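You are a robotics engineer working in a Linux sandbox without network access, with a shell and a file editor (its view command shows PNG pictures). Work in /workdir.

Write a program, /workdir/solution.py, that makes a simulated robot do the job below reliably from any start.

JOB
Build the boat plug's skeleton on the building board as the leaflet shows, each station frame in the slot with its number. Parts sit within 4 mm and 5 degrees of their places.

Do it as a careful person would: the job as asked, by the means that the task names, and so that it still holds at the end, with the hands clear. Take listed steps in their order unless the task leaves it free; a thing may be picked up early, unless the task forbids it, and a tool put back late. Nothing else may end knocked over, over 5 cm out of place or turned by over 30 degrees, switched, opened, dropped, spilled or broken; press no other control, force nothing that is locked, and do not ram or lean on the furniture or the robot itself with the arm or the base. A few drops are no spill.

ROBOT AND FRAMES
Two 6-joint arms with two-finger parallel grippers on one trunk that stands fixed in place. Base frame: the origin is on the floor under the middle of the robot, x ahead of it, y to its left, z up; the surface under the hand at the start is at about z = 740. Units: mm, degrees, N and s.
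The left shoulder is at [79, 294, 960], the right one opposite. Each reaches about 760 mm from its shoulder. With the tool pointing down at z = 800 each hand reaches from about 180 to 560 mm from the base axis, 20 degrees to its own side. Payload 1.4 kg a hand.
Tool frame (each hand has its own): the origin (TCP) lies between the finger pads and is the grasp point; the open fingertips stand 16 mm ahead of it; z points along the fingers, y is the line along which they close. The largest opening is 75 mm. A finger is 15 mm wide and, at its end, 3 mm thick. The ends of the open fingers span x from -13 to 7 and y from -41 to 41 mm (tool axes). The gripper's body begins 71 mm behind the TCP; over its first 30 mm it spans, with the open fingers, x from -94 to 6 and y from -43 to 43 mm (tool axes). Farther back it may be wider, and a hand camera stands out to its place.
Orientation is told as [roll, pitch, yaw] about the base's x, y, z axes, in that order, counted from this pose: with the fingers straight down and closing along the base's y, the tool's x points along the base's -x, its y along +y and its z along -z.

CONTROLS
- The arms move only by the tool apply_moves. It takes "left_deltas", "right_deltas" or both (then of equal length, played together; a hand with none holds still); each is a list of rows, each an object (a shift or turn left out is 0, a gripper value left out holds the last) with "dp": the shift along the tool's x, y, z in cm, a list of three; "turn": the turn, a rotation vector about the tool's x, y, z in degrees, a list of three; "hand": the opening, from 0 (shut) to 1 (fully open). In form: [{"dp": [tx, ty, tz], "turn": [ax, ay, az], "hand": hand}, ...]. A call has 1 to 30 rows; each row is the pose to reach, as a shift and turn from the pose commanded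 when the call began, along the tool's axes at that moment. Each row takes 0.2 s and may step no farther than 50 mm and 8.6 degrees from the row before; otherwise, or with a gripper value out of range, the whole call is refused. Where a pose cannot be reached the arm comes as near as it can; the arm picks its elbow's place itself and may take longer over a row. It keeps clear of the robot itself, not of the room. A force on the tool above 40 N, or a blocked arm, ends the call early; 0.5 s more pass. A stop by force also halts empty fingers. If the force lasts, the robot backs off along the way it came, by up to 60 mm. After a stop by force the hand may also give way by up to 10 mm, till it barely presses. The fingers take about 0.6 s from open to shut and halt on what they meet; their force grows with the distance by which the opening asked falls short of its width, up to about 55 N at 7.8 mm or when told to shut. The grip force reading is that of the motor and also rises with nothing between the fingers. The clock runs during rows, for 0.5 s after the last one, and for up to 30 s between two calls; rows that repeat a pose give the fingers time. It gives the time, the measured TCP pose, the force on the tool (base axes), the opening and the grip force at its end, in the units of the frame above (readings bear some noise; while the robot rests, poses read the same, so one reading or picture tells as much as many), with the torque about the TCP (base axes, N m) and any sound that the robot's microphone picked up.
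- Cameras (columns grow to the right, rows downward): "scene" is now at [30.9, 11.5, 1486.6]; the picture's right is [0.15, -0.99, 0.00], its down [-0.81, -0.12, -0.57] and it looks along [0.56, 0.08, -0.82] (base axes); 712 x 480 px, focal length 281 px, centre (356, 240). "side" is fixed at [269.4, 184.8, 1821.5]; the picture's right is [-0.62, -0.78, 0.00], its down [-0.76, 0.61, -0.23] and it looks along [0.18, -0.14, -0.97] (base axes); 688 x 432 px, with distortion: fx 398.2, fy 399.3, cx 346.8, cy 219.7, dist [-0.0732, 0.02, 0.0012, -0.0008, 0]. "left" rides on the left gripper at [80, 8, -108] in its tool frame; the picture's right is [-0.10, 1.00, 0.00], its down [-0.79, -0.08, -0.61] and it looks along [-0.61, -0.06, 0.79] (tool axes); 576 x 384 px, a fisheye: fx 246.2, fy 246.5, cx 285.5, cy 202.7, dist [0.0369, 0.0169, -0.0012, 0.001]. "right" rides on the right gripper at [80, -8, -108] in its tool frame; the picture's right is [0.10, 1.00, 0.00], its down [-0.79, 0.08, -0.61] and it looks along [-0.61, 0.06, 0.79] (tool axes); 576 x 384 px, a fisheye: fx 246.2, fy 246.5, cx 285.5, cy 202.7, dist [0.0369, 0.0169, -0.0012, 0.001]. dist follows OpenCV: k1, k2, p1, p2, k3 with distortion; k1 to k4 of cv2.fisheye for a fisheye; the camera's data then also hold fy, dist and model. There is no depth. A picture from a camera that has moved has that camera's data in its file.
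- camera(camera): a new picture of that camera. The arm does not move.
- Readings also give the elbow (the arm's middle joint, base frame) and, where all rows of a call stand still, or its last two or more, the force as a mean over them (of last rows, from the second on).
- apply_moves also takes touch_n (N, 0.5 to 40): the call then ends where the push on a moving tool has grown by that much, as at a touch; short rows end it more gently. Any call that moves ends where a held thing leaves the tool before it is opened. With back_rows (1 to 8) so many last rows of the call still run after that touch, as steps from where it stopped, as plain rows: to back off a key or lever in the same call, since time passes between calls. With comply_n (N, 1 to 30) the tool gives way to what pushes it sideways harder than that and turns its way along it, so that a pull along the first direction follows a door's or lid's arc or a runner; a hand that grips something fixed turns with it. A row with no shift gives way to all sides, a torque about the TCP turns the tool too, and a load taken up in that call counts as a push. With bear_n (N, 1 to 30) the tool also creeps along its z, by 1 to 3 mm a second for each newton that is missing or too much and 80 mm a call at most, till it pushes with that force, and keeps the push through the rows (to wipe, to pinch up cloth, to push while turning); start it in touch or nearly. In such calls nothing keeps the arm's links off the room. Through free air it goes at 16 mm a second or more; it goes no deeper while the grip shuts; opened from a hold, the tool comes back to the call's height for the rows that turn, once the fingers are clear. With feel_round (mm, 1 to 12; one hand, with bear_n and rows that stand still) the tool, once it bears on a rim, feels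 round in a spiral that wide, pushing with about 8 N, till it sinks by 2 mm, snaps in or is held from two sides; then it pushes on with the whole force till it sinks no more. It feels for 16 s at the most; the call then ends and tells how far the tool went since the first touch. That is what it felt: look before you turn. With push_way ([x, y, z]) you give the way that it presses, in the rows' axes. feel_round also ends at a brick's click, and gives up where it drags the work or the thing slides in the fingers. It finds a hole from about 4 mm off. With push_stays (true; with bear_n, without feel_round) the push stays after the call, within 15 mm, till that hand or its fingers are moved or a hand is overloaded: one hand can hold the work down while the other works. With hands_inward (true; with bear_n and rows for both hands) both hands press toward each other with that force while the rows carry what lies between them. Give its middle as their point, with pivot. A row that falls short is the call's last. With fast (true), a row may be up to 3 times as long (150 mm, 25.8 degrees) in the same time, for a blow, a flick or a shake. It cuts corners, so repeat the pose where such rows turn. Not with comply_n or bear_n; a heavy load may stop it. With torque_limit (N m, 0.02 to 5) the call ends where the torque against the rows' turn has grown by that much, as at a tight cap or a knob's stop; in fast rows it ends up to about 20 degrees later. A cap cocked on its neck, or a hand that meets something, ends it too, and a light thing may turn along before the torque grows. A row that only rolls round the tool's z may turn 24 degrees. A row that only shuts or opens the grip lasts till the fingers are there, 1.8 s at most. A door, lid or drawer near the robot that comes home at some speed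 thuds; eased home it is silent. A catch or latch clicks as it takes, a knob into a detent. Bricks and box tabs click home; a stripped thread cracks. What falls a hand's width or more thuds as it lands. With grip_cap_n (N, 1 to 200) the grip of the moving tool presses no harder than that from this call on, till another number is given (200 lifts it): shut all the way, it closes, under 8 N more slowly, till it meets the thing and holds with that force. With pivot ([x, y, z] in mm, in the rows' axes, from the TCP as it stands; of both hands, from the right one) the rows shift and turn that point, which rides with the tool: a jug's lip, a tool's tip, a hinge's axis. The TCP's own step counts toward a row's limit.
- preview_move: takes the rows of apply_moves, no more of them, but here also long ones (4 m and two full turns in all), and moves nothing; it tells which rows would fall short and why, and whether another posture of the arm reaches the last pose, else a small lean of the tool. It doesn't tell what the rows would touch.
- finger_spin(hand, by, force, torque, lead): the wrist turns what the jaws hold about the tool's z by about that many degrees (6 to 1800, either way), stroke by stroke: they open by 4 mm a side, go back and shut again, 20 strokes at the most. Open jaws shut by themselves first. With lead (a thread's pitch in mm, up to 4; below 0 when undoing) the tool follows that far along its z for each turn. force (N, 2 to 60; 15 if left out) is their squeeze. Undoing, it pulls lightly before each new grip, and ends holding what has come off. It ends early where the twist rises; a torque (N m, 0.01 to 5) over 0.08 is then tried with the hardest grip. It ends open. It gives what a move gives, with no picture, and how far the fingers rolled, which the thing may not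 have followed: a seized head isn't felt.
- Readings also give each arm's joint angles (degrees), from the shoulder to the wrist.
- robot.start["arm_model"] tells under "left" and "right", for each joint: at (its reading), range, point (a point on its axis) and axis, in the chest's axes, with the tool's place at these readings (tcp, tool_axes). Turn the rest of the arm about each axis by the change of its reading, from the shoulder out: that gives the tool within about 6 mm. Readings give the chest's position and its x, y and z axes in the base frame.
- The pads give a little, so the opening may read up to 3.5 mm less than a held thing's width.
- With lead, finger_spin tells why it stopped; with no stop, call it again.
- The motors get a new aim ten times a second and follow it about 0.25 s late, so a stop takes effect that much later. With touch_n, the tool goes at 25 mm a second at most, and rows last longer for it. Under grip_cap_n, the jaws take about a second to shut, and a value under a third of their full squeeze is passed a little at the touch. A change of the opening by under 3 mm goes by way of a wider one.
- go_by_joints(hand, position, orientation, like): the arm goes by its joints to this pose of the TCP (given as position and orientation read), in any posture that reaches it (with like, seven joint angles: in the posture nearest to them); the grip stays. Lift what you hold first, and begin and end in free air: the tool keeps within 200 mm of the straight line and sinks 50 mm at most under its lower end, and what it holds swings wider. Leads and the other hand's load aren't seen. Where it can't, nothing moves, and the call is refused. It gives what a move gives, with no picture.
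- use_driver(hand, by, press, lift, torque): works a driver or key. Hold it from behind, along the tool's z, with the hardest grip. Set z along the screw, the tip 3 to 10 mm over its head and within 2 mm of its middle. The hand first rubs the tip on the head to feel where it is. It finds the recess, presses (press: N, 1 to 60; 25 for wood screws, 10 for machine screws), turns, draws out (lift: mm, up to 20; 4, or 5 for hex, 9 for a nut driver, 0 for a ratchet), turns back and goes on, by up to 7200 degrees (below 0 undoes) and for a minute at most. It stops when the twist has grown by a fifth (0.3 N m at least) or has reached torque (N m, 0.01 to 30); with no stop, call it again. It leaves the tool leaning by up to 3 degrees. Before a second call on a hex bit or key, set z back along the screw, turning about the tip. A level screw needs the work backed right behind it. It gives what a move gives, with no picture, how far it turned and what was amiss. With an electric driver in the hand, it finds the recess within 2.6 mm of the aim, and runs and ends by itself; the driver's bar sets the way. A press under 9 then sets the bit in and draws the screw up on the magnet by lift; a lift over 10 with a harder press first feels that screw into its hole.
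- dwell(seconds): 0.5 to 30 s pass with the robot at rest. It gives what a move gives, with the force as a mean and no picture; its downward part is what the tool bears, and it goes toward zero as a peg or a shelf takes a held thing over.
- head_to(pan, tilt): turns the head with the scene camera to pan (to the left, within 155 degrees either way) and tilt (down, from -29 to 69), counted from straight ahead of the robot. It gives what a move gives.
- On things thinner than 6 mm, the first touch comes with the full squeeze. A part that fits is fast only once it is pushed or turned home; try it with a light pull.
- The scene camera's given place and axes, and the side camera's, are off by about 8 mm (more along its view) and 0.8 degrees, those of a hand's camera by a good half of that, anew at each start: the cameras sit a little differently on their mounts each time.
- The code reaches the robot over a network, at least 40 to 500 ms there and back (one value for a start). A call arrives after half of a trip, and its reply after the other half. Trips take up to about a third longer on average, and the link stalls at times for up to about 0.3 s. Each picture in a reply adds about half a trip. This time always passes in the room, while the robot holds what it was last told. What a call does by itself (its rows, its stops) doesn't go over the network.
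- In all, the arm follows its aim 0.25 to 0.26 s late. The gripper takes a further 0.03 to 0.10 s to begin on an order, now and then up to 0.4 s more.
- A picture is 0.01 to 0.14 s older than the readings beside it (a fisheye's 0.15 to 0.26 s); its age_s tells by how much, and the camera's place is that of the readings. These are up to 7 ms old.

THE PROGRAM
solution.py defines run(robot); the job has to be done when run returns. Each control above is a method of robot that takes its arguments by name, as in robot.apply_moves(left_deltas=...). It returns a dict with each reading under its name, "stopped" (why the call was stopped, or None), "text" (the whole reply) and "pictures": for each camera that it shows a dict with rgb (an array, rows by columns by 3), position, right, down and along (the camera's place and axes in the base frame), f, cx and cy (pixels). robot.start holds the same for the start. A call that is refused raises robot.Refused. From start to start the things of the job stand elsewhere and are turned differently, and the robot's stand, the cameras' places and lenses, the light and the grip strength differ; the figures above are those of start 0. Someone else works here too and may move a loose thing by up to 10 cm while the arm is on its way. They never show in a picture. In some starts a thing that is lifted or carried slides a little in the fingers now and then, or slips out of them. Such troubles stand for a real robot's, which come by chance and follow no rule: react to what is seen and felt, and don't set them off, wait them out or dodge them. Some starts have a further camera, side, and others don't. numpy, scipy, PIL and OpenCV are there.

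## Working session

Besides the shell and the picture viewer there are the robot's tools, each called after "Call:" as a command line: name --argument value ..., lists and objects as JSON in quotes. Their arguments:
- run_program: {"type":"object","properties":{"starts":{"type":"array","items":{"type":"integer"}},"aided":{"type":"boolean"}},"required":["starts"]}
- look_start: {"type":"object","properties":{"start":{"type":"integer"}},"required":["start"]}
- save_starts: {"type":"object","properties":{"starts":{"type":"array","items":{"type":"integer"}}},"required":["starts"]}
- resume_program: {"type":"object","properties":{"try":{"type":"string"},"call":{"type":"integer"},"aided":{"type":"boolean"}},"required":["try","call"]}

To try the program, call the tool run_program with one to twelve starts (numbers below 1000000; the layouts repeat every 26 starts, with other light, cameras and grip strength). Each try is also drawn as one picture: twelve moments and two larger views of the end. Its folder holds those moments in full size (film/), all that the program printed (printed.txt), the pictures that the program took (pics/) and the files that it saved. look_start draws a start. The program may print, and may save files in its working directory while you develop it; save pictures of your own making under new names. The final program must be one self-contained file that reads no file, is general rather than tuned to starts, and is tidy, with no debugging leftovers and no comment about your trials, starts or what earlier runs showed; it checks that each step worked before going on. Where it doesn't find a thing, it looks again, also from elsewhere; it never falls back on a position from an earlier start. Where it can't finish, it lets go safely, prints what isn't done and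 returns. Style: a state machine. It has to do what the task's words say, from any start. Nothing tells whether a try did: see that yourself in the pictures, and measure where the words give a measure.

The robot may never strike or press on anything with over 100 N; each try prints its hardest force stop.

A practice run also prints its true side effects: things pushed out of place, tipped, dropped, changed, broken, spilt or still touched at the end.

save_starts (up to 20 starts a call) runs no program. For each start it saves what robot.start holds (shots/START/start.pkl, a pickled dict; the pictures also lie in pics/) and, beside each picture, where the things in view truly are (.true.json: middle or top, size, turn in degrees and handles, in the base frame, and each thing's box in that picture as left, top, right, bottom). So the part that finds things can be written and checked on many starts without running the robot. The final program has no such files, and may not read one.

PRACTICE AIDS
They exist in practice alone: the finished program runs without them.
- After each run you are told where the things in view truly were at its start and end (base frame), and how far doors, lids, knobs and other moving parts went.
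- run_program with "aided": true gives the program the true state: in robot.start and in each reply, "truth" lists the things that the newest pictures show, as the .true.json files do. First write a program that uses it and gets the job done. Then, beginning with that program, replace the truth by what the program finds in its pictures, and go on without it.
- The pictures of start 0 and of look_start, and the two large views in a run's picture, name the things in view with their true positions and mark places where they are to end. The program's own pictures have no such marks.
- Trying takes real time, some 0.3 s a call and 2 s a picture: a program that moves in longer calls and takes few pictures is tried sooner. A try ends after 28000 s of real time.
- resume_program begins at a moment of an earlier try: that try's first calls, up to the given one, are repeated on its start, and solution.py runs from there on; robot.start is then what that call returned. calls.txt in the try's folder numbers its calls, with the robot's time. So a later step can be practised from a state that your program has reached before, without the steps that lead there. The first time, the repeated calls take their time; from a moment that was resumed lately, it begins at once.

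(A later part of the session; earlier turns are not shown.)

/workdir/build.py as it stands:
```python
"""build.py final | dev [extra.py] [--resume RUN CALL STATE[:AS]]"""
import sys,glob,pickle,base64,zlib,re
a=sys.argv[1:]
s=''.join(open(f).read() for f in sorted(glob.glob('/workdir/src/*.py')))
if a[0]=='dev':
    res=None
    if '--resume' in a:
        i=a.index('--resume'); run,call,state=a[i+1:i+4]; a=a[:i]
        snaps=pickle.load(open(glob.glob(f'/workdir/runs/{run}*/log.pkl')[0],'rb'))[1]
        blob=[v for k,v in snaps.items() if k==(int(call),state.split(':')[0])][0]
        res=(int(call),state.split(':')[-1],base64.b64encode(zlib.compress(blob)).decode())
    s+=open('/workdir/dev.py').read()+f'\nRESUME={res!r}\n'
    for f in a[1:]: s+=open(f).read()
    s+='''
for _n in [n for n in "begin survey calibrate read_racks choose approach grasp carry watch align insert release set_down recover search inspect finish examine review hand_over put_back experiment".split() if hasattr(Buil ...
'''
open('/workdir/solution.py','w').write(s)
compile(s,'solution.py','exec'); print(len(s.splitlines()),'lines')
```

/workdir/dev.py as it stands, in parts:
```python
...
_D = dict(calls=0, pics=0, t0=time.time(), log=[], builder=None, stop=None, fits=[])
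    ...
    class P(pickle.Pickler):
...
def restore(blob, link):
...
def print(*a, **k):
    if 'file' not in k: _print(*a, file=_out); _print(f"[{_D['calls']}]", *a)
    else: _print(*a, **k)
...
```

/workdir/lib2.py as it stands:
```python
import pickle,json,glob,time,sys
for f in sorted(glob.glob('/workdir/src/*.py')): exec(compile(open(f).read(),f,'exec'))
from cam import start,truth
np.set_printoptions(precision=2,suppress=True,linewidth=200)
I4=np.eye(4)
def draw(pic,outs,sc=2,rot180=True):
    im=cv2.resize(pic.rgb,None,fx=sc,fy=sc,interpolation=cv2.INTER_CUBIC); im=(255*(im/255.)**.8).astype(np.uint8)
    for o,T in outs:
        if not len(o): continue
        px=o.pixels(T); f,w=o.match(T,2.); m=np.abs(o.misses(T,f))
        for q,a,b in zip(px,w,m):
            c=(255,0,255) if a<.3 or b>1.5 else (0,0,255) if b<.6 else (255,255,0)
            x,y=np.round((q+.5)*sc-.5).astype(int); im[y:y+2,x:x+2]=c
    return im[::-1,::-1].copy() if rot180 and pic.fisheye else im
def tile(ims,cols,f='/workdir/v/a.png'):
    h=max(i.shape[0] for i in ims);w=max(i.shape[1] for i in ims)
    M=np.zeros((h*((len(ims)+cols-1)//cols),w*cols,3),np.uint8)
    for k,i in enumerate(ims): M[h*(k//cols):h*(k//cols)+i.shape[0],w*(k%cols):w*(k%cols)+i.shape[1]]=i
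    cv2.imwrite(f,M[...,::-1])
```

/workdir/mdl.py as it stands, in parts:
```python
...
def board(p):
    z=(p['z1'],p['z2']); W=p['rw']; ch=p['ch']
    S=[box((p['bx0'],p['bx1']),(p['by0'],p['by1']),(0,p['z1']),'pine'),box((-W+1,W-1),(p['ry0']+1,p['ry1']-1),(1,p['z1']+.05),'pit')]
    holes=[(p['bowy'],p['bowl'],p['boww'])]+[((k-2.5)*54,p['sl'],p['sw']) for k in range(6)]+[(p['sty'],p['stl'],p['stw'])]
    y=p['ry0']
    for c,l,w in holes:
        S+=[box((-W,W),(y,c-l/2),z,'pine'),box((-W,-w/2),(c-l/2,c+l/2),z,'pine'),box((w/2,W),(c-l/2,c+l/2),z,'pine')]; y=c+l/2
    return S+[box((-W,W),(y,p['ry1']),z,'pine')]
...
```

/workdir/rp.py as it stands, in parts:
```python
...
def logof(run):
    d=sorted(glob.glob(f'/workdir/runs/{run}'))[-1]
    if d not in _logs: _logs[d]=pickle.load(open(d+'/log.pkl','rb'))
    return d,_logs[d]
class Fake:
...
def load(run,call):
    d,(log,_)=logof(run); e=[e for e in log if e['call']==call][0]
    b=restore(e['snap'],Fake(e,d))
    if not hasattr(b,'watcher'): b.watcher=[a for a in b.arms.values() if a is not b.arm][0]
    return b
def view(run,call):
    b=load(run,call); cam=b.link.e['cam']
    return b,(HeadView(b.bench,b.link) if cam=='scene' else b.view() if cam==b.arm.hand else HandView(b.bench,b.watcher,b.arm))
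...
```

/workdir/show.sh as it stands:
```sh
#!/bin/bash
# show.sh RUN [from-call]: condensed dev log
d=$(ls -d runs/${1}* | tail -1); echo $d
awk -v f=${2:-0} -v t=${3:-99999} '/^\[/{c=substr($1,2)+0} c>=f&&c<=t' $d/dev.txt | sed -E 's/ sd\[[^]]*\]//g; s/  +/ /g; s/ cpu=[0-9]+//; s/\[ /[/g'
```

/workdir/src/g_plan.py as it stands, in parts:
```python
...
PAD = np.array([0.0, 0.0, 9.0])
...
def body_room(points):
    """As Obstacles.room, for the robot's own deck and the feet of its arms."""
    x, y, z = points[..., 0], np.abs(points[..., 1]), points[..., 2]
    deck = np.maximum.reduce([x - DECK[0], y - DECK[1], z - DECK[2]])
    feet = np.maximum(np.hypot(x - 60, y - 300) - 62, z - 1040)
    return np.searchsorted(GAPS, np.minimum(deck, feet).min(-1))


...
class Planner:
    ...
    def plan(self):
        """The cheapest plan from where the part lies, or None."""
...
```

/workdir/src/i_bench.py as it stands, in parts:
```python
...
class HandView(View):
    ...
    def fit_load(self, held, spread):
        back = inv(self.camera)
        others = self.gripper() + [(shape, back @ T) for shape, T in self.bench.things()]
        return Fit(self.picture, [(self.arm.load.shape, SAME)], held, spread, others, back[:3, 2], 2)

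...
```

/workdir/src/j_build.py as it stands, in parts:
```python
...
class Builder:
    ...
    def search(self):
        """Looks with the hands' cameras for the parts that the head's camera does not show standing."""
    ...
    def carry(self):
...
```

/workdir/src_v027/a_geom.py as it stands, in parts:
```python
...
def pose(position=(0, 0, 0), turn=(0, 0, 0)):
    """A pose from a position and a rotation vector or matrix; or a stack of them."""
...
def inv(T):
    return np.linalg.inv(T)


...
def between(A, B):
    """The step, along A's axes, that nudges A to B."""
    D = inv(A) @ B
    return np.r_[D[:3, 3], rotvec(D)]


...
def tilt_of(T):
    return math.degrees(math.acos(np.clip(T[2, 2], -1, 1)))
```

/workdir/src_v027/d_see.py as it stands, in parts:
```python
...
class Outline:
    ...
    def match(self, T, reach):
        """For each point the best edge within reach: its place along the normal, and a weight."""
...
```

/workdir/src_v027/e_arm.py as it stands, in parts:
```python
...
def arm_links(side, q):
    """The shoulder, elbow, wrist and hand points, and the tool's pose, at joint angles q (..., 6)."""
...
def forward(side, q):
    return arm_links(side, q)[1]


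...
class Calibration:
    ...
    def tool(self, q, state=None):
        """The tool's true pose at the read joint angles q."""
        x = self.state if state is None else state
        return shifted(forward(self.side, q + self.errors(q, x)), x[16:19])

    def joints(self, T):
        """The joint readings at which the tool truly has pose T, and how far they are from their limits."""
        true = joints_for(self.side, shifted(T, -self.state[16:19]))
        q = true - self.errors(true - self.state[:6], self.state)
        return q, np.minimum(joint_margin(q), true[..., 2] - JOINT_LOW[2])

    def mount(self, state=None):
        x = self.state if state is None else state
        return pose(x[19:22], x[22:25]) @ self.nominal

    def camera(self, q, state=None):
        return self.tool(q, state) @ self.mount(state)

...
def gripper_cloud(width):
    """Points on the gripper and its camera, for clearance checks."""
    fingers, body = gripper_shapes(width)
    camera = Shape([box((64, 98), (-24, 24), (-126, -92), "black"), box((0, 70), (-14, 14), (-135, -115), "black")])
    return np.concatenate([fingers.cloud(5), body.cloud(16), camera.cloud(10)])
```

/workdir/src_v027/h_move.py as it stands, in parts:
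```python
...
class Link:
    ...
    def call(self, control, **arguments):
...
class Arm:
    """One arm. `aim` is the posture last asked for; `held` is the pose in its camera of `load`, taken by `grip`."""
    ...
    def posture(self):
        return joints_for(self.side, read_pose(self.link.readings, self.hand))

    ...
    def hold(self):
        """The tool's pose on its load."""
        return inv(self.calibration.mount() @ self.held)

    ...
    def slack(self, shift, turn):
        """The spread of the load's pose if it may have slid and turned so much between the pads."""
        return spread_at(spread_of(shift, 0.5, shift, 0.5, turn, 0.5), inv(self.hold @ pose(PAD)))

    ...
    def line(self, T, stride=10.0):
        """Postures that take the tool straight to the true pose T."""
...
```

```bash
cd /workdir && cat > h17.py <<'E'
import glob,re
import numpy as np
rows=[]
for d in sorted(glob.glob('runs/01[6789]*')+glob.glob('runs/02[04-9]*')+glob.glob('runs/03*')+glob.glob('runs/04*')):
    try: L=open(d+'/dev.txt').read().splitlines()
    except: continue
    st=prev=None
    for l in L:
        m=re.match(r'\[(\d+)\] t=\d+ (\w+) (.*?) ?cpu',l)
        if m: prev,st=st,m.groups(); first=True
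        if '>>>> at' in l and st[1]=='align' and prev[1]=='watch':
            v=np.array(re.search(r'\[(.*?)\]',l)[1].split(),float); F=eval(l.split('F ')[1]); rows.append((d[5:],st[0],st[2],v,F))
print(len(rows))
for d,c,n,v,F in rows:
    dep=dict(stringer=31,rudder=12,fin=12).get(n,28 if 'keel' in n else 17)
    if max(abs(v[0]),abs(v[1]))>9 or abs(v[2]-dep-12)>8 or np.abs(v[3:]).max()>4.5: print(d,c,n,(v-(0,0,dep+12,0,0,0)).round(1),F)
E
python3 h17.py; python3 - <<'E'
exec(open('/workdir/rp.py').read())
b,v=view('028_start28',145)
print(b.arm.aim.round(1),b.arm.posture.round(1),b.arm.calibration.tool(b.arm.aim)[:3,3],b.arm.tool[:3,3],[t for t in b.link.e['truth'] if 'first' in t['name']])
ims=[cv2.imread(f'/workdir/runs/028_start28/p{c:04d}.png')[::-1,::-1] for c in (138,145,146)]
cv2.imwrite('/workdir/v/a.png',np.hstack(ims))
E
```

```text
492
019_start17 121 frame 2 [-3.1  1.8 -8.3  0.6 -2.5 -0.5] [2.9, -1.9, -1.0]
019_start9 277 stringer [ -2.9 -11.1   0.6   0.6   0.6  -0.5] [0.9, -0.3, 0.2]
019_start9 338 keel batten [ 1.5 -2.9 -7.8 -4.9 -0.2 -0.2] [-1.3, 0.7, 0.4]
020_start17 208 frame 4 [ -7.3   0.4 -12.3  -0.7   2.6  -0.7] [1.4, -0.8, 0.3]
020_start17 265 frame 6 [-3.4  2.8 -8.7  0.9  1.1 -0.7] [1.7, -1.9, -1.4]
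024_start20 245 frame 3 [-6.1 -0.6 -8.3  0.4  4.9  0.8] [-0.4, -0.1, 0.1]
028_start27 578 rudder [1.4 1.5 8.9 3.4 1.  0.4] [-0.7, -0.8, 0.3]
028_start28 144 frame 1 [-67.2  -0.8   0.7  -1.1  39.6   0.8] [-16.9, -4.3, 30.9]
028_start29 332 frame 5 [ 4.9 -0.1 -0.8  0.3 -4.9 -0.4] [-0.7, 0.2, 0.0]
[ 53.4  63.9  44.1  44.9 121.3  48.4] [ 54.5  61.7  42.9  51.6 120.4  49. ] [448.86 138.43 836.1 ] [428.45 135.11 855.14] [{'name': 'first station frame', 'centre': [442.0, 136.0, 813.0], 'size': [12.0, 134.0, 67.0], 'yaw': -89.0, 'tilt': 42, 'foot_top_z': [743.0, 882.0]}]
```

View /workdir/v/a.png

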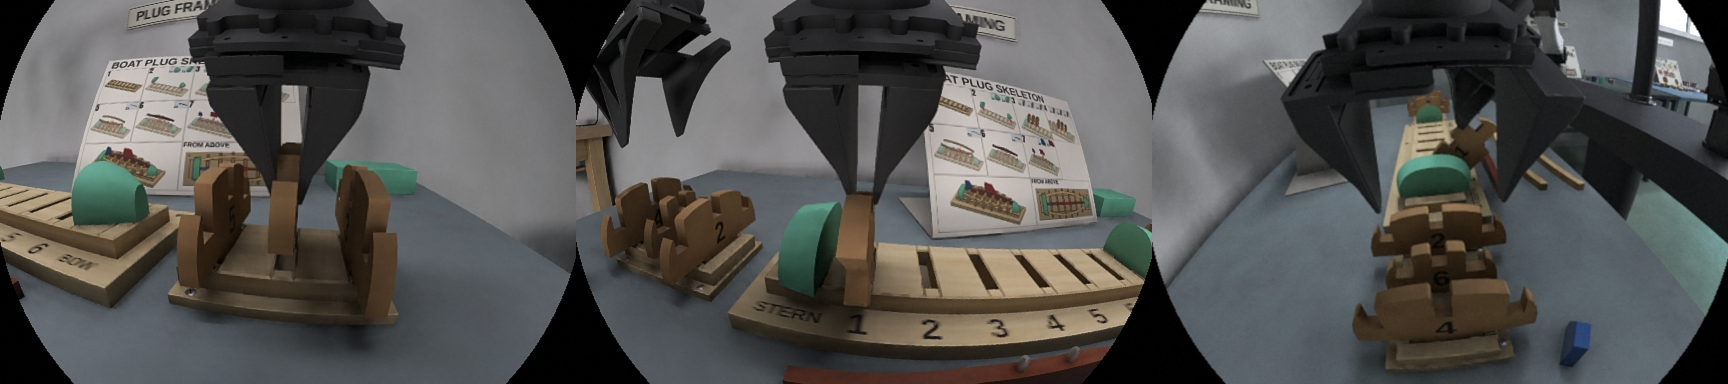

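```bash
cd /workdir && cat > x13.py <<'E'

_send = Arm.send
def send(self, postures, *a, **k):
    _send(self, postures, *a, **k)
    r = self.link.call('camera', camera=self.hand)
    print(len(postures), 'aim', self.calibration.tool(self.aim)[:3, 3].round(), 'tool', self.tool[:3, 3].round(), 'dq', (self.posture - self.aim).round(1), self.link.readings[self.hand + '_ft_force'], [(t['centre'], t['tilt']) for t in r['truth'] if 'first' in t['name']], 'load', carry(self.load_pose, self.load.shape.middle).round() - _D['builder'].bench.board[:3, 3].round() + (490, 0, 740))
Arm.send = send
_D['stop'] = lambda b, name: name == 'watch'
E
python3 build.py dev x13.py --resume 028_start28 138 carry
```

```text
2558 lines
```

Call:
resume_program --try "028_start28" --call 138 --aided true

```text
start 28: the program ran to its end; ended at 336 s after 8 calls; force stops 0; side effects: hull station is still touched; hull station does not stay where it was left; picture: runs/029_start28/film.png
truly, at the start (base frame, mm): first station frame middle [490.0, -345.0, 782.0], turned -90.0 degrees; second station frame middle [490.0, 295.0, 786.0], turned -90.0 degrees; third station frame middle [490.0, -395.0, 789.0], turned -90.0 degrees; fourth station frame middle [490.0, 395.0, 789.0], turned -90.0 degrees; fifth station frame middle [490.0, -295.0, 788.0], turned -90.0 degrees; sixth station frame middle [490.0, 345.0, 784.0], turned -90.0 degrees; stern block middle [305.0, 279.0, 773.0], turned 151.0 degrees; bow block middle [301.0, -269.0, 773.0], turned -177.0 degrees; curved stringer middle [319.0, 0.0, 747.0], turned -90.0 degrees; curved stringer middle [254.0, 15.0, 747.0], turned -89.0 degrees; keel fin middle [334.0, -384.0, 767.0], turned -62.0 degrees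; rudder middle [382.0, 421.0, 761.0], turned -120.0 degrees; keel batten middle [385.0, 7.0, 760.0], turned 91.0 degrees
truly, at the end (base frame, mm): first station frame middle [456.0, 136.0, 820.0], turned -89.0 degrees; second station frame middle [490.0, 295.0, 786.0], turned -90.0 degrees; third station frame middle [490.0, -395.0, 789.0], turned -90.0 degrees; fourth station frame middle [490.0, 395.0, 789.0], turned -90.0 degrees; fifth station frame middle [490.0, -295.0, 788.0], turned -90.0 degrees; sixth station frame middle [490.0, 345.0, 784.0], turned -90.0 degrees; stern block middle [490.0, 183.0, 791.0], turned -90.0 degrees; bow block middle [490.0, -193.0, 791.0], turned -90.0 degrees; curved stringer middle [319.0, 0.0, 747.0], turned -90.0 degrees; curved stringer middle [254.0, 15.0, 747.0], turned -89.0 degrees; keel fin middle [334.0, -384.0, 767.0], turned -62.0 degrees; rudder middle [382.0, 421.0, 761.0], turned -120.0 degrees; keel batten middle [385.0, 7.0, 760.0], turned 91.0 degrees; leaflet middle [758.0, -130.0, 873.0], turned -77.0 degrees
[140] 11 aim [ 293. -275.  864.] tool [ 295. -273.  866.] dq [-0.3 -0.1 -0.2 -0.  -1.4 -1.4] [-0.8, -0.9, -1.0] [([340.0, -277.0, 820.0], 2)] load [ 337. -275.  849.]
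[142] 8 aim [294. -78. 859.] tool [292. -74. 860.] dq [ 0.2 -0.5  0.3 -0.7 -1.1 -0.9] [-1.7, -1.1, -1.3] [([331.0, -80.0, 810.0], 5)] load [334. -76. 841.]
[144] 9 aim [301. 138. 869.] tool [299. 142. 870.] dq [ 0.1  0.3 -0.9  0.3 -0.9  0. ] [0.4, 0.0, -0.5] [([338.0, 137.0, 820.0], 1)] load [342. 139. 853.]
[146] 12 aim [449. 138. 836.] tool [452. 137. 864.] dq [ 0.7 -2.  -1.2  1.6  3.6 -0.5] [-10.7, -4.4, 26.9] [([456.0, 136.0, 820.0], 54)] load [496. 134. 850.]
[146] calls 146 pics 4 real 30
```

```bash
cd /workdir && cat src/f_find.py; sed -n 95,287p src/d_see.py
```

```text
# ---------------------------------------------------------------------------
# Finding things on the table by colour and silhouette
# ---------------------------------------------------------------------------

CELL = 2.0
GRID_CORNER, GRID_SIZE = np.array([-20.0, -800.0]), (500, 800)
GRID = np.dstack([np.moveaxis(np.indices(GRID_SIZE), 0, -1) * CELL + GRID_CORNER, np.full(GRID_SIZE, TABLE)])
HUES = {"wood": (-7, 32, 0.14), "mahogany": (-23.5, -9, 0.22), "red": (-50, -23.5, 0.22),
        "green": (88, 150, 0.17), "blue": (165, 205, 0.25)}


def coloured(tones, colour):
    """Where tones, counted from those of the table, are of a colour. Wood is either pine or brown."""
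    light, warm, green = np.moveaxis(tones, -1, 0)
    low, high, least = HUES.get(colour, HUES["wood"])
    hue = (np.degrees(np.arctan2(green, warm)) + 90) % 360 - 90
    least = np.where(light > 0.25, 0.6 * least, least - 0.1 * np.minimum(light, 0))
    mask = (np.hypot(warm, green) > least) & (hue > low) & (hue < high)
    return mask if colour in HUES else mask & ((warm - 2.5 * green > 0.34) == (colour == "brown"))


def murky(tones):
    """Where tones are too dark and grey to tell anything: the robot's own body, or deep shadow."""
    return (tones[..., 0] < -0.6) & (np.linalg.norm(tones[..., 1:], axis=-1) < 0.25)


def cells(points):
    index = np.round((points[..., :2] - GRID_CORNER) / CELL).astype(int)
    return np.clip(index[..., 0], 0, GRID_SIZE[0] - 1), np.clip(index[..., 1], 0, GRID_SIZE[1] - 1)


def grown(image, radius):
    return cv2.dilate(image, np.ones((2 * int(radius / CELL) + 1,) * 2, np.uint8))


def resting(shape, x, y, yaw):
    """The pose of a shape that stands on the table with its middle over (x, y)."""
    middle = rot([0, 0, yaw]) @ shape.middle
    return pose((x - middle[0], y - middle[1], TABLE), (0, 0, yaw))


def put_down(shape, T):
    """The pose nearest to T in which the shape stands on the table."""
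    return resting(shape, *carry(T, shape.middle)[:2], yaw_of(T))


def half_turned(shape, T, axis=UP):
    return T @ pose(shape.middle, 180 * axis) @ pose(-shape.middle)


class TopView:
    """A picture redrawn on the plane of the table, without the known things in it."""

    def __init__(self, picture, camera, known=()):
        self.eye = camera[:3, 3]
        points = carry(inv(camera), GRID)
        self.tones = cv2.remap(picture.tones, picture.project(points).astype(np.float32), None, cv2.INTER_LINEAR)
        hidden = np.zeros(GRID_SIZE, np.uint8)
        for shape, T in known:
            self.paint(hidden, shape, T)
        self.seen = picture.shows(points, 2) & (grown(hidden, 4) == 0)
        sample = self.tones[self.seen & (np.abs(GRID[..., 0] - 470) < 230) & (np.abs(GRID[..., 1]) < 580)]
        self.table_tones = np.log(COLOURS["table"]) @ TONES
        if len(sample) > 100:
            sample = sample[sample[:, 0] > np.percentile(sample[:, 0], 75) - 0.7]
            self.table_tones = np.median(sample[sample[:, 1] < np.percentile(sample[:, 1], 70)], 0)
        self.tones -= self.table_tones
        self.seen &= ~murky(self.tones)

    def paint(self, mask, shape, T, corner=(0, 0)):
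        V = carry(T, shape.vertices)
        spots = self.eye + (V - self.eye) * (self.eye[2] - TABLE) / np.maximum(self.eye[2] - V[:, 2:], 10)
        spots = np.round(8 * ((spots[:, :2] - GRID_CORNER) / CELL - corner)[:, ::-1]).astype(np.int32)
        facing = ((shape.anchors - carry(inv(T), self.eye)) * shape.normals).sum(1) < 0
        for triangle in spots[shape.triangles[facing[shape.triangles[:, 3]], :3]]:
            cv2.fillConvexPoly(mask, triangle, 1, shift=3)
        return mask

    def near_edge(self, start):
        """The x at which the table ends, going toward the robot from `start`; at most 80 mm from there."""
        profile = np.median(self.tones[:, np.abs(GRID[0, :, 1]) < 500], 1)
        change, x = np.linalg.norm((profile[6:] - profile[:-6]) * (1, 2, 2), axis=1), GRID[3:-3, 0, 0]
        edges = x[(change > 0.25) & (x < start) & (x > start - 80)]
        return edges.max() if len(edges) else start - 15

    def blobs(self, colour, least):
        mask = (self.seen & coloured(self.tones, colour)).astype(np.uint8)
        mask = cv2.morphologyEx(mask, cv2.MORPH_CLOSE, np.ones((3, 3), np.uint8))
        count, labels, stats, _ = cv2.connectedComponentsWithStats(mask)
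        return [np.argwhere(labels == n) for n in range(1, count) if stats[n, 4] * CELL ** 2 >= least]

    def candidates(self, shape, colour, most=4):
        """Poses of the shape on the table that explain a blob of its colour: (overlap, pose), best first."""
        span = shape.high - shape.low
        size = np.sort(span)
        found = []
        for blob in self.blobs(colour, 0.3 * size[0] * size[2] * min(1, 20 / size[0])):
            middle = blob.mean(0)
            spreads, axes = np.linalg.eigh(np.cov(blob.T))
            if not 0.06 * size[2] < CELL * math.sqrt(spreads[1]) < size[2]:
                continue
            corner = np.maximum(blob.min(0) - int(size[2] / 3), 0)
            seen = self.seen[tuple(slice(a, b) for a, b in zip(corner, blob.max(0) + int(size[2] / 3)))]
            wanted = np.zeros(seen.shape, bool)
            wanted[tuple((blob - corner).T)] = True
            lengthwise = math.degrees(math.atan2(axes[1, 1], axes[0, 1]))
            for turn in range(0, 360, 180 if size[2] > 250 else 20):
                yaw = lengthwise + turn - 90 * (span[1] > span[0])
                spot = GRID_CORNER + CELL * middle
                spot += (self.eye[:2] - spot) * span[2] / 2 / (self.eye[2] - TABLE)
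                for _ in range(3):
                    T = resting(shape, *spot, yaw)
                    drawn = (self.paint(np.zeros(seen.shape, np.uint8), shape, T, corner) > 0) & (seen | wanted)
                    if not drawn.any():
                        break
                    spot = spot + 0.85 * CELL * (middle - corner - np.argwhere(drawn).mean(0))
                found.append(((drawn & wanted).sum() / (drawn | wanted).sum(), T))
        return [f for f in sorted(found, key=lambda f: -f[0])[:most] if f[0] > 0.35]


class Traces:
    """A view's vote on where a lost part is: for its colour where nothing known has it, against other colours."""

    def __init__(self, view, colour, things):
        self.picture, self.back = view.picture, inv(view.camera)
        rows, columns = np.indices(self.picture.rgb.shape[:2])[:, ::2, ::2]
        rays = self.picture.rays(np.stack([columns, rows], -1))
        scene = [(shape, self.back @ T) for shape, T in things] + view.foreground()
        depth, expected = cast(rays.reshape(-1, 3), scene, self.back[:3, 2])
        self.depth, expected = depth.reshape(rows.shape), expected.reshape(rays.shape) - np.log(COLOURS["table"]) @ TONES
        printed = (self.depth < 1e5) & (np.linalg.norm(expected[..., 1:], axis=-1) < 0.15)
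        known = cv2.dilate((coloured(expected, colour) | printed).astype(np.uint8), np.ones((3, 3), np.uint8))
        tones = cv2.GaussianBlur(self.picture.tones, (0, 0), 0.8)[::2, ::2] - view.top_view(things).table_tones
        self.votes = np.where(coloured(tones, colour), 1.0 - known, murky(tones) - 1.0) * self.picture.shows(rays, 2)

    def at(self, points):
        """The votes at points in the camera; none where a known thing stands before them."""
        column, row = np.moveaxis(np.round(self.picture.project(points) / 2).astype(int), -1, 0)
        pixel = np.clip(row, 0, self.votes.shape[0] - 1), np.clip(column, 0, self.votes.shape[1] - 1)
        return self.votes[pixel] * (np.linalg.norm(points, axis=-1) < self.depth[pixel] + 6) * (points[..., 2] > 10)

    def support(self, shape, poses):
        """The votes within the shape's silhouette, at each of the poses."""
        points, normals = shape.patches()
        poses = self.back @ poses
        points, normals = carry(poses, points), normals @ np.swapaxes(poses[:, :3, :3], 1, 2)
        return (self.at(points) * np.maximum(-(unit(points) * normals).sum(-1), 0)).mean(1)


def likely_poses(shape, traces, low, high):
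    """Poses, in any attitude, that get the most votes within a box: random tries, bettered by shrinking steps."""
    random = np.random.default_rng(0)

    def placed(middles, turns):
        poses = pose(np.clip(middles, low, high), turns) @ pose(-shape.middle)
        lowest = (poses[:, 2, :3] @ shape.vertices.T).min(1) + poses[:, 2, 3]
        return shifted(poses, UP * np.maximum(TABLE - lowest, 0)[:, None])

    def votes(poses):
        return sum(trace.support(shape, poses) for trace in traces)

    spots = random.uniform(low, high, (200000, 3))
    spots = spots[np.argsort(-sum(trace.at(carry(trace.back, spots)) for trace in traces))[:200]]
    turns = (about(2, random.uniform(0, 360, 4000)) @ Rotation.from_rotvec(random.normal(0, 0.25, (4000, 3))).as_matrix()
             @ random.choice(Rotation.create_group("O").as_matrix(), 4000))
    poses = placed(random.choice(spots, 4000), turns)
    merits, size = votes(poses), np.linalg.norm(shape.high - shape.low)
    for step, count in zip(np.geomspace(0.25, 0.02, 36), np.geomspace(120, 16, 36).astype(int)):
        poses = poses[np.argsort(-merits)[:count]]
        steps = random.normal(0, step, (12, count, 6)) * (random.random((12, count, 6)) < 0.5)
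        steps[0] = 0
        tries = poses @ pose(shape.middle + 0.4 * size * steps[..., :3],
                             Rotation.from_rotvec(1.5 * steps[..., 3:].reshape(-1, 3)).as_matrix().reshape(12, count, 3, 3))
        tries = placed(tries[..., :3, 3].reshape(-1, 3), tries[..., :3, :3].reshape(-1, 3, 3))
        merits = votes(tries).reshape(12, count)
        poses, merits = tries.reshape(12, count, 4, 4)[merits.argmax(0), np.arange(count)], merits.max(0)
    return [poses[n] for n in np.argsort(-merits) if merits[n] > max(0.7 * merits.max(), 0.03)]


def table_spread(T, shift, yaw, lift=0.3, tilt=0.3):
    """The spread, along T's own axes, of a thing that rests on something level."""
    axes = np.kron(np.eye(2), T[:3, :3].T)
    return axes @ spread_of(shift, shift, lift, tilt, tilt, yaw) @ axes.T


def spread_at(spread, T):
    """The spread of a frame, told for the pose T that rides in it."""
    J = np.array([between(T, nudged(np.eye(4), 0.01 * e) @ T) for e in np.eye(6)]).T / 0.01
    return J @ spread @ J.T


def levelled(T, height=TABLE):
    return pose((T[0, 3], T[1, 3], height), (0, 0, yaw_of(T)))


            continue
        hit = np.ones((len(near), len(front)), bool)
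        for u, v in ((a, b), (b, c), (c, a)):
            hit &= rays[near].astype(np.float32) @ np.cross(u[front], v[front]).T.astype(np.float32) <= 0
        ray, triangle = np.nonzero(hit)
        ray, triangle = near[ray], front[triangle]
        far = height[triangle] / np.minimum((rays[ray] * normal[triangle]).sum(1), -1e-9)
        np.minimum.at(depth, ray, far)
        first = far <= depth[ray]
        face = shape.triangles[triangle[first], 3]
        light = 0.55 + 0.45 * np.clip(shape.normals[face] @ (up @ T[:3, :3]), -0.3, 1)
        tones[ray[first]] = (shape.colours[face] + np.log(light)[:, None]) @ TONES
    return depth, tones


class Outline:
    """Points on the edges of some bodies that a picture should show, with the step in tone there.

    `bodies` lists (shape, pose) in the frame whose pose in the camera is T; `others` lists
    (shape, pose in the camera) of what else may stand before or behind them.
    """

    def __init__(self, picture, bodies, T, others, up, spacing=3.0):
        points, tangents, self.source = [], [], []
        for n, (shape, B) in enumerate(bodies):
            M = T @ B
            facing = ((shape.anchors - inv(M)[:3, 3]) * shape.normals).sum(1) < 0
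            one, two = facing[shape.edges[:, 2]], facing[shape.edges[:, 3]]
            ends = shape.edges[(one != two) | (shape.sharp & one), :2]
            a, b = (carry(M, shape.vertices[ends[:, k]]) for k in (0, 1))
            length = np.linalg.norm(unit(a) - unit(b), axis=1) * picture.focal[0]
            count = np.diff(np.round(np.r_[0, np.cumsum(length / spacing)])).astype(int)
            edge = np.repeat(np.arange(len(ends)), count)
            share = (np.arange(len(edge)) - (np.cumsum(count) - count)[edge] + 0.5) / count[edge]
            points.append(a[edge] + (b - a)[edge] * share[:, None])
            tangents.append(unit(b - a)[edge])
            self.source.append(np.c_[np.full(len(edge), n), ends[edge], share])
        P, tangent, source = map(np.concatenate, (points, tangents, self.source))
        keep = picture.shows(P)
        P, tangent, source = P[keep], tangent[keep], source[keep]
        ray = unit(P)
        side = unit(np.cross(tangent, ray))
        offsets = np.array([-1.7, -0.08, 0.08, 1.7])[:, None, None] / picture.focal[0]
        scene = [(shape, T @ B) for shape, B in bodies] + list(others)
        depth, tones = cast(unit(ray + offsets * side).reshape(-1, 3), scene, up)
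        depth, tones = depth.reshape(4, -1), tones.reshape(4, -1, 3)
        step = tones[2] - tones[1]
        size = np.linalg.norm(step, axis=1)
        blend = np.maximum(np.linalg.norm(tones[0] - tones[1], axis=1),
                           np.linalg.norm(tones[3] - tones[2], axis=1))
        keep = (depth[1:3].min(0) > np.linalg.norm(P, axis=1) - 1.2) & (size > 0.16) & (blend < 0.4 * size)
        P, tangent, side = P[keep], tangent[keep], side[keep]
        pixels = picture.project(P)
        along = unit(picture.project(P + 0.1 * tangent) - pixels)
        across = picture.project(P + 0.1 * side) - pixels
        self.normals = unit(across - along * (across * along).sum(1, keepdims=True))
        self.points, self.step, self.source = carry(inv(T), P), step[keep], source[keep]
        self.picture = picture

    def __len__(self):
        return len(self.points)

    def thinned(self, count):
        few, stride = copy.copy(self), 1 + len(self) // count
        few.points, few.normals, few.step = self.points[::stride], self.normals[::stride], self.step[::stride]
        return few

    def pixels(self, T):
        return self.picture.project(carry(T, self.points))

    def response(self, pixels, blur):
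        """How well the picture at these pixels looks like each point's edge, from 0 to 1."""
        slope = self.picture.slope(pixels, self.normals, blur)
        tint = np.linalg.norm(self.step[:, 1:], axis=1)[:, None]
        colour = (slope[..., 1:] * unit(self.step[:, None, 1:])).sum(-1)
        bright = slope[..., 0] * np.sign(self.step[:, None, 0])
        tinted = np.maximum(colour, 0)
        tinted = tinted + np.minimum(np.abs(bright), 2 * tinted)
        strength = np.where(tint > 0.15, tinted / (0.2 + tint), np.maximum(bright, -0.5 * bright) / 0.3)
        return strength / (strength + 0.5)

    def match(self, T, reach):
        """For each point the best edge within reach: its place along the normal, and a weight."""
        pixels = self.pixels(T)
        offsets = np.arange(-reach - 1, reach + 1.01, 0.5)
        seen = self.response(pixels[:, None] + offsets[:, None] * self.normals[:, None], 0.6)
        before, here, after = seen[:, :-2], seen[:, 1:-1], seen[:, 2:]
        peaks = np.where((here >= before) & (here > after), here, 0)
        best = (peaks * np.exp(-0.5 * (offsets[1:-1] / reach) ** 2)).argmax(1)
        weight = np.clip((peaks[np.arange(len(best)), best] - 0.2) / 0.3, 0, 1)
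        coarse = pixels + offsets[1:-1][best, None] * self.normals
        return (coarse * self.normals).sum(1) + self.picture.edge_offset(coarse, self.normals), weight

    def misses(self, T, found):
        return (self.pixels(T) * self.normals).sum(1) - found


class Fit:
    """The pose in the camera that best lays some bodies' edges on a picture.

    The search starts from `guess`, whose uncertainty along its own axes is `spread` (6 x 6).
    It leaves `pose`, `step` (from the guess), `cov`, `count` (edge points in view) and `score`
    (the share of them that lie on a fitting edge).
    """

    def __init__(self, picture, bodies, guess, spread, others, up, spacing=3.0):
        self.guess, self.stiffness = guess, np.linalg.inv(spread)
        self.pose, self.step, self.cov, self.score = guess, np.zeros(6), spread, 0.0
        outline = Outline(picture, bodies, guess, others, up, spacing)
        self.outline, self.count = outline, len(outline)
        if self.count < 8:
            return
        motion = self.motion(outline, self.step)
        wander = math.sqrt(np.einsum("nai,ij,naj->", motion, spread, motion) / (2 * self.count))
        starts = [self.step] + (self.search(outline, motion, spread, wander) if wander > 1.2 else [])
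        results = []
        for step in starts:
            for reach in (6, 4, 3) if wander > 3 else (3,):
                step = self.improve(outline, step, reach)[0]
            if any(np.abs(motion @ (step - r[1])).mean() < 0.4 for r in results):
                continue
            fresh = Outline(picture, bodies, nudged(guess, step), others, up, spacing)
            if len(fresh) < 8:
                continue
            for reach in (2.5, 2, 1.5):
                step, cov, score = self.improve(fresh, step, reach)
            results.append((score - 0.004 * step @ self.stiffness @ step, step, cov, score, fresh))
        if results:
            _, self.step, self.cov, self.score, self.outline = max(results, key=lambda r: r[0])
            self.pose, self.count = nudged(guess, self.step), len(self.outline)

    def motion(self, outline, step):
        """How each point's pixel moves with each of the step's six parts."""
        here = outline.pixels(nudged(self.guess, step))
        return np.stack([outline.pixels(nudged(self.guess, step + 0.01 * e)) - here
                         for e in np.eye(6)], -1) / 0.01

    def search(self, outline, motion, spread, wander):
        """Steps to start from: the best shifts across the picture of some likely poses."""
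        mean = motion.mean(0)
        gain = spread @ mean.T @ np.linalg.inv(mean @ spread @ mean.T + 0.01 * np.eye(2))
        rest = spread - gain @ mean @ spread
        values, vectors = np.linalg.eigh(rest)
        root = vectors * np.sqrt(np.maximum(values, 0))
        _, sizes, ways = np.linalg.svd((motion @ root).reshape(-1, 6), full_matrices=False)
        sizes /= math.sqrt(len(motion))
        levels = [np.linspace(-2, 2, 2 * min(int(s / 1.2), n) + 1) * (s >= 1.2)
                  for s, n in zip(sizes, (3, 2, 1))]
        radius = min(3 * wander, 60)
        line = np.linspace(-radius, radius, 2 * int(radius / (3.0 if wander > 5 else 1.5)) + 1)
        shifts = np.stack(np.meshgrid(line, line), -1).reshape(-1, 2)
        few = outline.thinned(150)
        tried = []
        for level in itertools.product(*levels):
            step = root @ ways[:3].T @ level
            pixels = few.pixels(nudged(self.guess, step))
            seen = few.response(pixels[:, None] + shifts, 1.8 if wander > 5 else 1.0).mean(0)
            seen -= 0.004 * ((shifts ** 2).sum(1) / wander ** 2 + np.dot(level, level))
            tried.append((seen.max(), step, pixels + shifts[seen.argmax()]))
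        starts = []
        for _, step, target in sorted(tried, key=lambda t: -t[0])[:3]:
            for _ in range(2):
                J = self.motion(few, step).reshape(-1, 6)
                miss = (few.pixels(nudged(self.guess, step)) - target).ravel()
                step = step - np.linalg.solve(J.T @ J / 25 + self.stiffness,
                                              J.T @ miss / 25 + self.stiffness @ step)
            starts.append(step)
        return starts

    def improve(self, outline, step, reach):
        found, weight = outline.match(nudged(self.guess, step), reach)
        J = (self.motion(outline, step) * outline.normals[..., None]).sum(1)
        noise = 0.25 * max(1.0, len(outline) / 70)
        for _ in range(3):
            miss = outline.misses(nudged(self.guess, step), found)
            trust = weight / (1 + (miss / (0.45 * reach)) ** 2) ** 2 / noise
            H = J.T @ (J * trust[:, None]) + self.stiffness
            step = step - np.linalg.solve(H, J.T @ (trust * miss) + self.stiffness @ step)
        return step, np.linalg.inv(H), float(np.mean(weight * np.exp(-0.5 * (miss / 0.8) ** 2)))

    def backing(self, way):
        """The share found of the edges that would tell of a step this way; 1 if there are none."""
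        here = self.outline.pixels(self.pose)
        found, weight = self.outline.match(self.pose, 1.5)
        agreed = weight * np.exp(-0.5 * self.outline.misses(self.pose, found) ** 2)
        telling = ((self.outline.pixels(nudged(self.pose, way)) - here) * self.outline.normals).sum(1) ** 2
        return (telling @ agreed + 0.03) / (telling.sum() + 0.03)


def spread_of(*deviations):
    return np.diag(np.square(deviations, dtype=float))
```

```bash
cd /workdir && cat > h18.py <<'E'
exec(open('rp.py').read())
run,call='028_start26',357
d,(log,snaps)=logof(run)
e=[e for e in log if e['call']<=call][-1]
b=restore(snaps[call,'grasp'],Fake(e,d)); plan,arm=b.plan,b.arm; part=plan.part
entry=part.pose@plan.grip.entry
q,m=arm.calibration.joints(entry); print(q,m,arm.aim,arm.posture,plan.grip.opening)
pts=carry(entry,gripper_cloud(34)); print('low',np.sort(pts[:,2])[:8], b.bench.board[:3,3], b.bench.area)
print('links',arm_links(arm.side,q)[0]); ar=carry(forward(arm.side,q),gripper_cloud(34)); print('as read',ar.min(0),ar.max(0),body_room(ar))
print(arm.calibration.state)
print([(t['name'][:10],t['centre']) for t in e['truth']], carry(part.pose,part.shape.middle))
print(len(arm.line(entry)))
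ims=[cv2.imread(f'{d}/p{c:04d}.png')[::-1,::-1] for c in [357]+[x['call'] for x in log if x['call']>357 and x['cam']=='right'][:2]]
cv2.imwrite('v/a.png',np.hstack(ims))
E
python3 h18.py; ./show.sh 028_start26 359 392 | grep -v 'seated\|calibrate\|read_racks' | cut -c1-160; sed -n 357,361p runs/028_start26/calls.txt
```

```text
[ 26.48  22.93 145.44 -14.22  58.88 -44.34] 19.560058556994363 [ 18.97   8.24 147.53   2.96  55.72 -52.32] [ 19.19   8.06 147.74   3.09  56.41 -51.27] 34
low [742.28 742.28 742.28 742.28 744.85 744.85 745.6  745.6 ] [549.1    3.03 740.  ] [[ 281.   -448.84]
 [ 609.1   511.6 ]]
links [[  77.9  -291.08  960.  ]
 [ 169.96 -245.24 1203.15]
 [ 266.79 -197.01  975.28]
 [ 295.67 -182.63  908.68]]
as read [ 246.57 -268.8   735.84] [362.7  -65.98 958.58] 4
[ 0.12 -0.59 -0.51 -2.1   0.69  0.89 -0.11  0.02  0.14  0.05  0.25  0.16 -0.03 -0.2  -0.58 -1.24  1.45  3.57  2.95  1.26 -0.45  7.4   0.24  0.52 -0.2 ]
[('first stat', [540.0, 135.0, 791.0]), ('second sta', [540.0, 81.0, 795.0]), ('third stat', [540.0, 27.0, 798.0]), ('fourth sta', [540.0, -27.0, 798.0]), ('fifth stat', [540.0, -81.0, 797.0]), ('sixth stat', [540.0, -134.0, 793.0]), ('stern bloc', [540.0, 183.0, 791.0]), ('bow block', [540.0, -193.0, 791.0]), ('curved str', [369.0, 0.0, 747.0]), ('curved str', [305.0, -2.0, 747.0]), ('keel fin', [366.0, -382.0, 767.0]), ('rudder', [441.0, 438.0, 761.0]), ('keel batte', [427.0, 29.0, 760.0])] [315.67   2.87 747.  ]
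7
runs/028_start26
[359] t=816 recover stringer real=1289
[363] t=822 survey real=1293
 p367 find missing [] [0.98, 0.98, 0.96, 0.99, 0.62, 0.87, 0.57]
[367] t=830 choose real=1299
[367] t=830 search real=1299
[367] t=830 choose real=1299
[367] t=830 review real=1299
 p370 board 0.81/1272 [-0.55 -0.77 -0.76 -0.05 0.13 -0.14]
[370] t=836 choose real=1305
 plan stringer right 21.7 final [380 -107 758][0 -40 79] [588 -107 817][0 -40 76]
[370] t=836 approach stringer real=1306
 p373 board 0.78/538 [1.66 0.37 1.57 0.19 -0.17 -0.08]
 p373 confirm stringer 0.94/138 [0.7 0.32 0.32 -0.07 0.07 -0.24]
[373] t=844 grasp stringer real=1314
 settle right dq [0.01 -0.23 0.02 0.05 0.04 0.08] d [0.36 0.16 1.19] F [-0.6, -0.3, 0.4]
 p378 load 0.56/149 [-0.66 0.22 0.17 -0.11 -0.12 0.4 ]
 TRUTH curved s est-true [-0.2 1.3 0.1] tilt 0 0.1 yaw 0.2 w 11.2
[378] t=855 carry stringer real=1326
[380] t=861 watch stringer real=1333
 outlook [525 78 892][-12 -35 1]
[382] t=868 align stringer real=1342
 p383 board 0.73/693 [1.09 -0.14 0.36 0.06 -0.03 -0.18]
 p383 load 0.58/137 [1.23 -0.03 0.19 -0.13 -0.02 -0.48]
 TRUTH curved s est-true [0.5 -0.8 -0.9] tilt 1 0.9 yaw 0.1 w 11.2
 p384 board 0.75/1458 [0.01 -0.56 0.34 -0.09 0.02 0.12]
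 p384 side 0.73/326 [0.08 0.67 0.16 0.25 0.33 -0. ] TRUTH curved s est-true [0.7 -0.2 -0.7] tilt 1 0.9 yaw 0.1
 >>>> at [-0.24 -0.83 41.67 -0.62 0.59 -0.91] F [-0.3, 1.1, 1.0]
 settle right dq [0.16 -0.15 0.17 -0.41 0.28 0.08] d [0.8 0.98 0.61] F [-2.3, -0.5, 0.0]
[385] t=873 insert stringer real=1351
 p387 board 0.70/440 [-2.02 2.46 0.45 0.2 0.22 0.28]
 p387 load 0.64/37 [-0.37 0.04 -0.14 -0.08 -0.1 0.08]
 TRUTH curved s est-true [-0.1 -0.8 -0.6] tilt 0 0.5 yaw -0.3 w 10.8
 p388 board 0.72/1424 [0.05 -0.09 0.1 0.03 -0.01 0.04]
 p388 side 0.89/152 [-0.08 -0.02 -0.12 -0.13 -0.02 -0.01] TRUTH curved s est-true [-0.1 -0.8 -0.8] tilt 0 0.5 yaw -0.3
 >>>> at [1.08 -0.17 -0.14 0.15 -0.49 -0.33] F [1.1, -2.7, 5.1]
[388] t=878 release stringer real=1364
[390] t=884 inspect stringer real=1371
 p391 board 0.73/1432 [0.13 0.1 0.01 0.04 -0.01 0.04]
 >>>> FINAL stringer [0.05 -0.24 0.14 0.02 -0.39 -0.06]
[391] t=884 survey stringer real=1372
 p398 find missing [] [0.99, 0.96, 0.99, 0.63, 0.88, 0.59]
357 811.8 s camera
358 813.5 s apply_moves
359 815.9 s apply_moves
360 817.2 s apply_moves
361 819.4 s apply_moves
```

View /workdir/v/a.png

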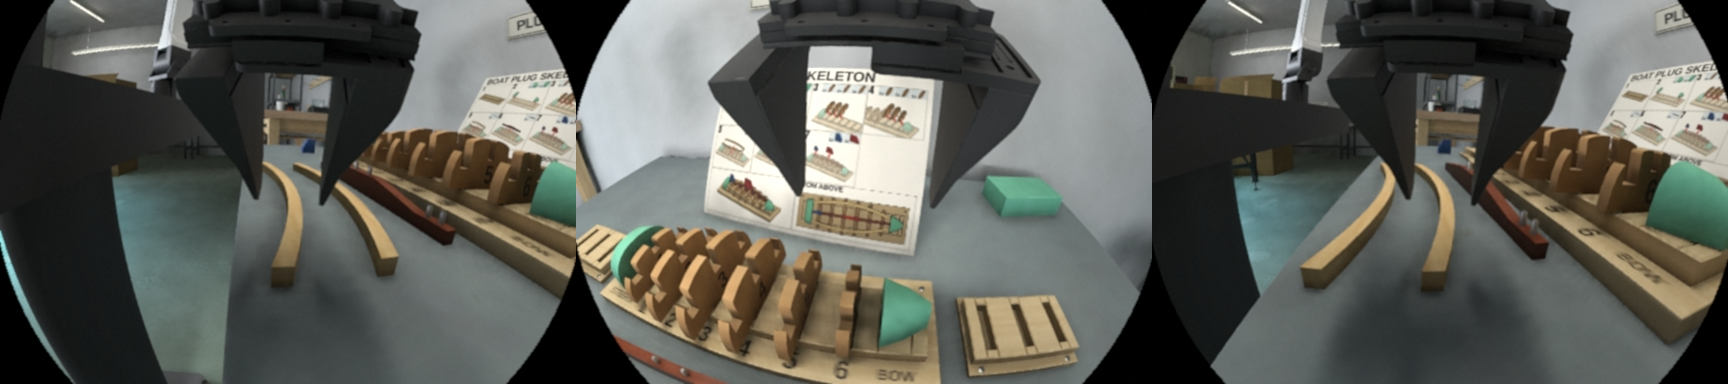

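```bash
cd /workdir && cat > h19.py <<'E'
import glob,re,collections
import numpy as np
S=collections.defaultdict(list)
for d in sorted(glob.glob('runs/02[04-9]*')+glob.glob('runs/019*')):
    try: L=open(d+'/dev.txt').read().splitlines()
    except: continue
    for l in L:
        m=re.match(r'\[(\d+)\] t=\d+ (\w+) (.*?) ?cpu',l)
        if m: st=m.groups()
        m=re.match(r'\s+p(\d+) (load|side) ([\d.]+)/',l)
        if m: S[m[2],re.sub(r' \d','',st[2])].append((float(m[3]),d[5:],m[1],st[1]))
for k,v in sorted(S.items()):
    s=np.array([x[0] for x in v]); print(k,len(s),np.percentile(s,[1,3,10,25,50,90]).round(2))
E
python3 h19.py
cat > h20.py <<'E'
exec(open('rp.py').read())
def wide(v):
    arm=v.arm; P=arm.hold@pose(PAD); res=[]
    for dx,dz,turn in [(0,0,0)]+[(dx,dz,t) for dx,dz in ((0,0),(0,22),(22,0),(-22,0)) for t in (-35,0,35)][:]:
        T=arm.held@P@pose((dx,0,dz),(0,turn,0))@inv(P)
        for sh,tu in ((6,6),(6,6),(2,2)):
            f=v.fit_load(T,arm.slack(sh,tu)); T=f.pose
        res.append((f.score,f.count,T))
    return res
for run,c in (('028_start28',145),('028_start28',152),('028_start28',158),('028_start34',203),('028_start37',215),('028_start32',469),('028_start26',343),('028_start26',378)):
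    b,v=view(run,c); t=time.time(); r=wide(v); arm=v.arm; part=arm.load
    tr=[x for x in b.link.e['truth']]; W=b.bench.board; X=np.array([440+50*round((W[0,3]-440)/50),50*round(W[1,3]/50),740.])
    print(run,c,part.name,round(time.time()-t),'s')
    for s,n,T in sorted(r,key=lambda x:-x[0])[:3]:
        cc=carry(inv(W)@v.camera@T,part.shape.middle)+X; q=min(tr,key=lambda q:np.linalg.norm(q['centre']-cc))
        print('   ',round(s,2),n,(cc-q['centre']).round(),round(tilt_of(v.camera@T)),q['tilt'],between(arm.hold,inv(arm.calibration.mount()@T)).round())
E
python3 h20.py
```

```text
('load', 'bow block') 196 [0.53 0.58 0.76 0.81 0.86 0.9 ]
('load', 'fin') 139 [0.17 0.37 0.49 0.56 0.63 0.81]
('load', 'frame') 759 [0.11 0.21 0.47 0.55 0.61 0.68]
('load', 'keel batten') 212 [0.39 0.41 0.49 0.56 0.68 0.8 ]
('load', 'rudder') 102 [0.37 0.45 0.52 0.66 0.74 0.86]
('load', 'stern block') 163 [0.78 0.81 0.84 0.87 0.9  0.94]
('load', 'stringer') 289 [0.42 0.48 0.55 0.63 0.76 0.91]
('side', 'bow block') 2 [0.9  0.9  0.9  0.91 0.92 0.94]
('side', 'fin') 95 [0.62 0.7  0.74 0.78 0.85 0.94]
('side', 'frame') 449 [0.29 0.64 0.74 0.79 0.83 0.88]
('side', 'keel batten') 178 [0.06 0.07 0.61 0.7  0.76 0.85]
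('side', 'rudder') 73 [0.57 0.58 0.65 0.71 0.82 0.97]
('side', 'stringer') 225 [0.58 0.61 0.67 0.74 0.82 0.92]
028_start28 145 frame 1 2 s
    0.83 151 [  3.  -6. -11.] 42 42 [ -4.  -0. -20.  -1. -40.  -0.]
    0.83 150 [  3.  -6. -11.] 42 42 [ -4.  -0. -20.  -1. -40.  -0.]
    0.83 151 [  3.  -6. -11.] 42 42 [ -4.  -0. -20.  -1. -40.  -1.]
028_start28 152 frame 1 3 s
    0.82 258 [ 1. -0.  5.] 40 43 [  7.   0.   1.  -0. -43.   2.]
    0.82 258 [ 1. -0.  5.] 40 43 [  7.   0.   0.  -0. -43.   3.]
    0.82 258 [ 1. -0.  5.] 40 43 [  7.   0.   0.  -0. -43.   3.]
028_start28 158 frame 1 7 s
    0.82 182 [-4. -0.  6.] 76 75 [  2.  -1.   4.  -1. -33.   0.]
    0.81 249 [-6. -0.  2.] 74 75 [ -2.  -1.   4.   0. -30.   0.]
    0.79 236 [-4. -0. -3.] 72 75 [ -5.  -1.   1.   0. -29.   0.]
028_start34 203 frame 5 3 s
    0.5 79 [-6. 20.  0.] 41 9 [ 33.   0. -18.   0. -37.  -1.]
    0.5 116 [-6. -2. 16.] 29 9 [ 42.   0.  -3.   1. -24.  -1.]
    0.45 155 [-6. 11. 22.] 26 9 [  4.   0. -18.   1.  30.  -3.]
028_start37 215 frame 3 8 s
    0.83 144 [-2.  1. -2.] 28 29 [ 12.   0. -46.   0.  24.   0.]
    0.71 161 [-4.  4.  1.] 26 29 [ 13.   1. -41.   0.  22.   0.]
    0.55 165 [-0. -3. 15.] 12 29 [ 39.   2. -28.   3.   7.  -0.]
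028_start32 469 keel batten 5 s
    0.92 205 [ 2. -1.  1.] 49 50 [-5.  0. -3.  0. 36. -1.]
    0.92 189 [3. 1. 1.] 49 50 [-3.  0. -4.  0. 35. -1.]
    0.92 205 [ 2. -1.  1.] 49 50 [-5.  0. -3.  0. 36. -1.]
028_start26 343 frame 6 3 s
    0.57 159 [ 1. -1.  7.] 10 0 [ 4.  0.  5.  1. 10. -1.]
    0.57 158 [ 1. -1.  7.] 10 0 [ 4.  0.  5.  1. 10. -1.]
    0.57 158 [ 1. -1.  7.] 10 0 [ 4.  0.  5.  1. 10. -1.]
028_start26 378 stringer 3 s
    0.76 147 [0. 1. 2.] 0 0 [ 1.  0.  1.  0. -0.  0.]
    0.76 147 [0. 1. 2.] 0 0 [ 1.  0.  1.  0. -0.  0.]
    0.76 147 [0. 1. 2.] 0 0 [ 1.  0.  1.  0. -0.  0.]
```

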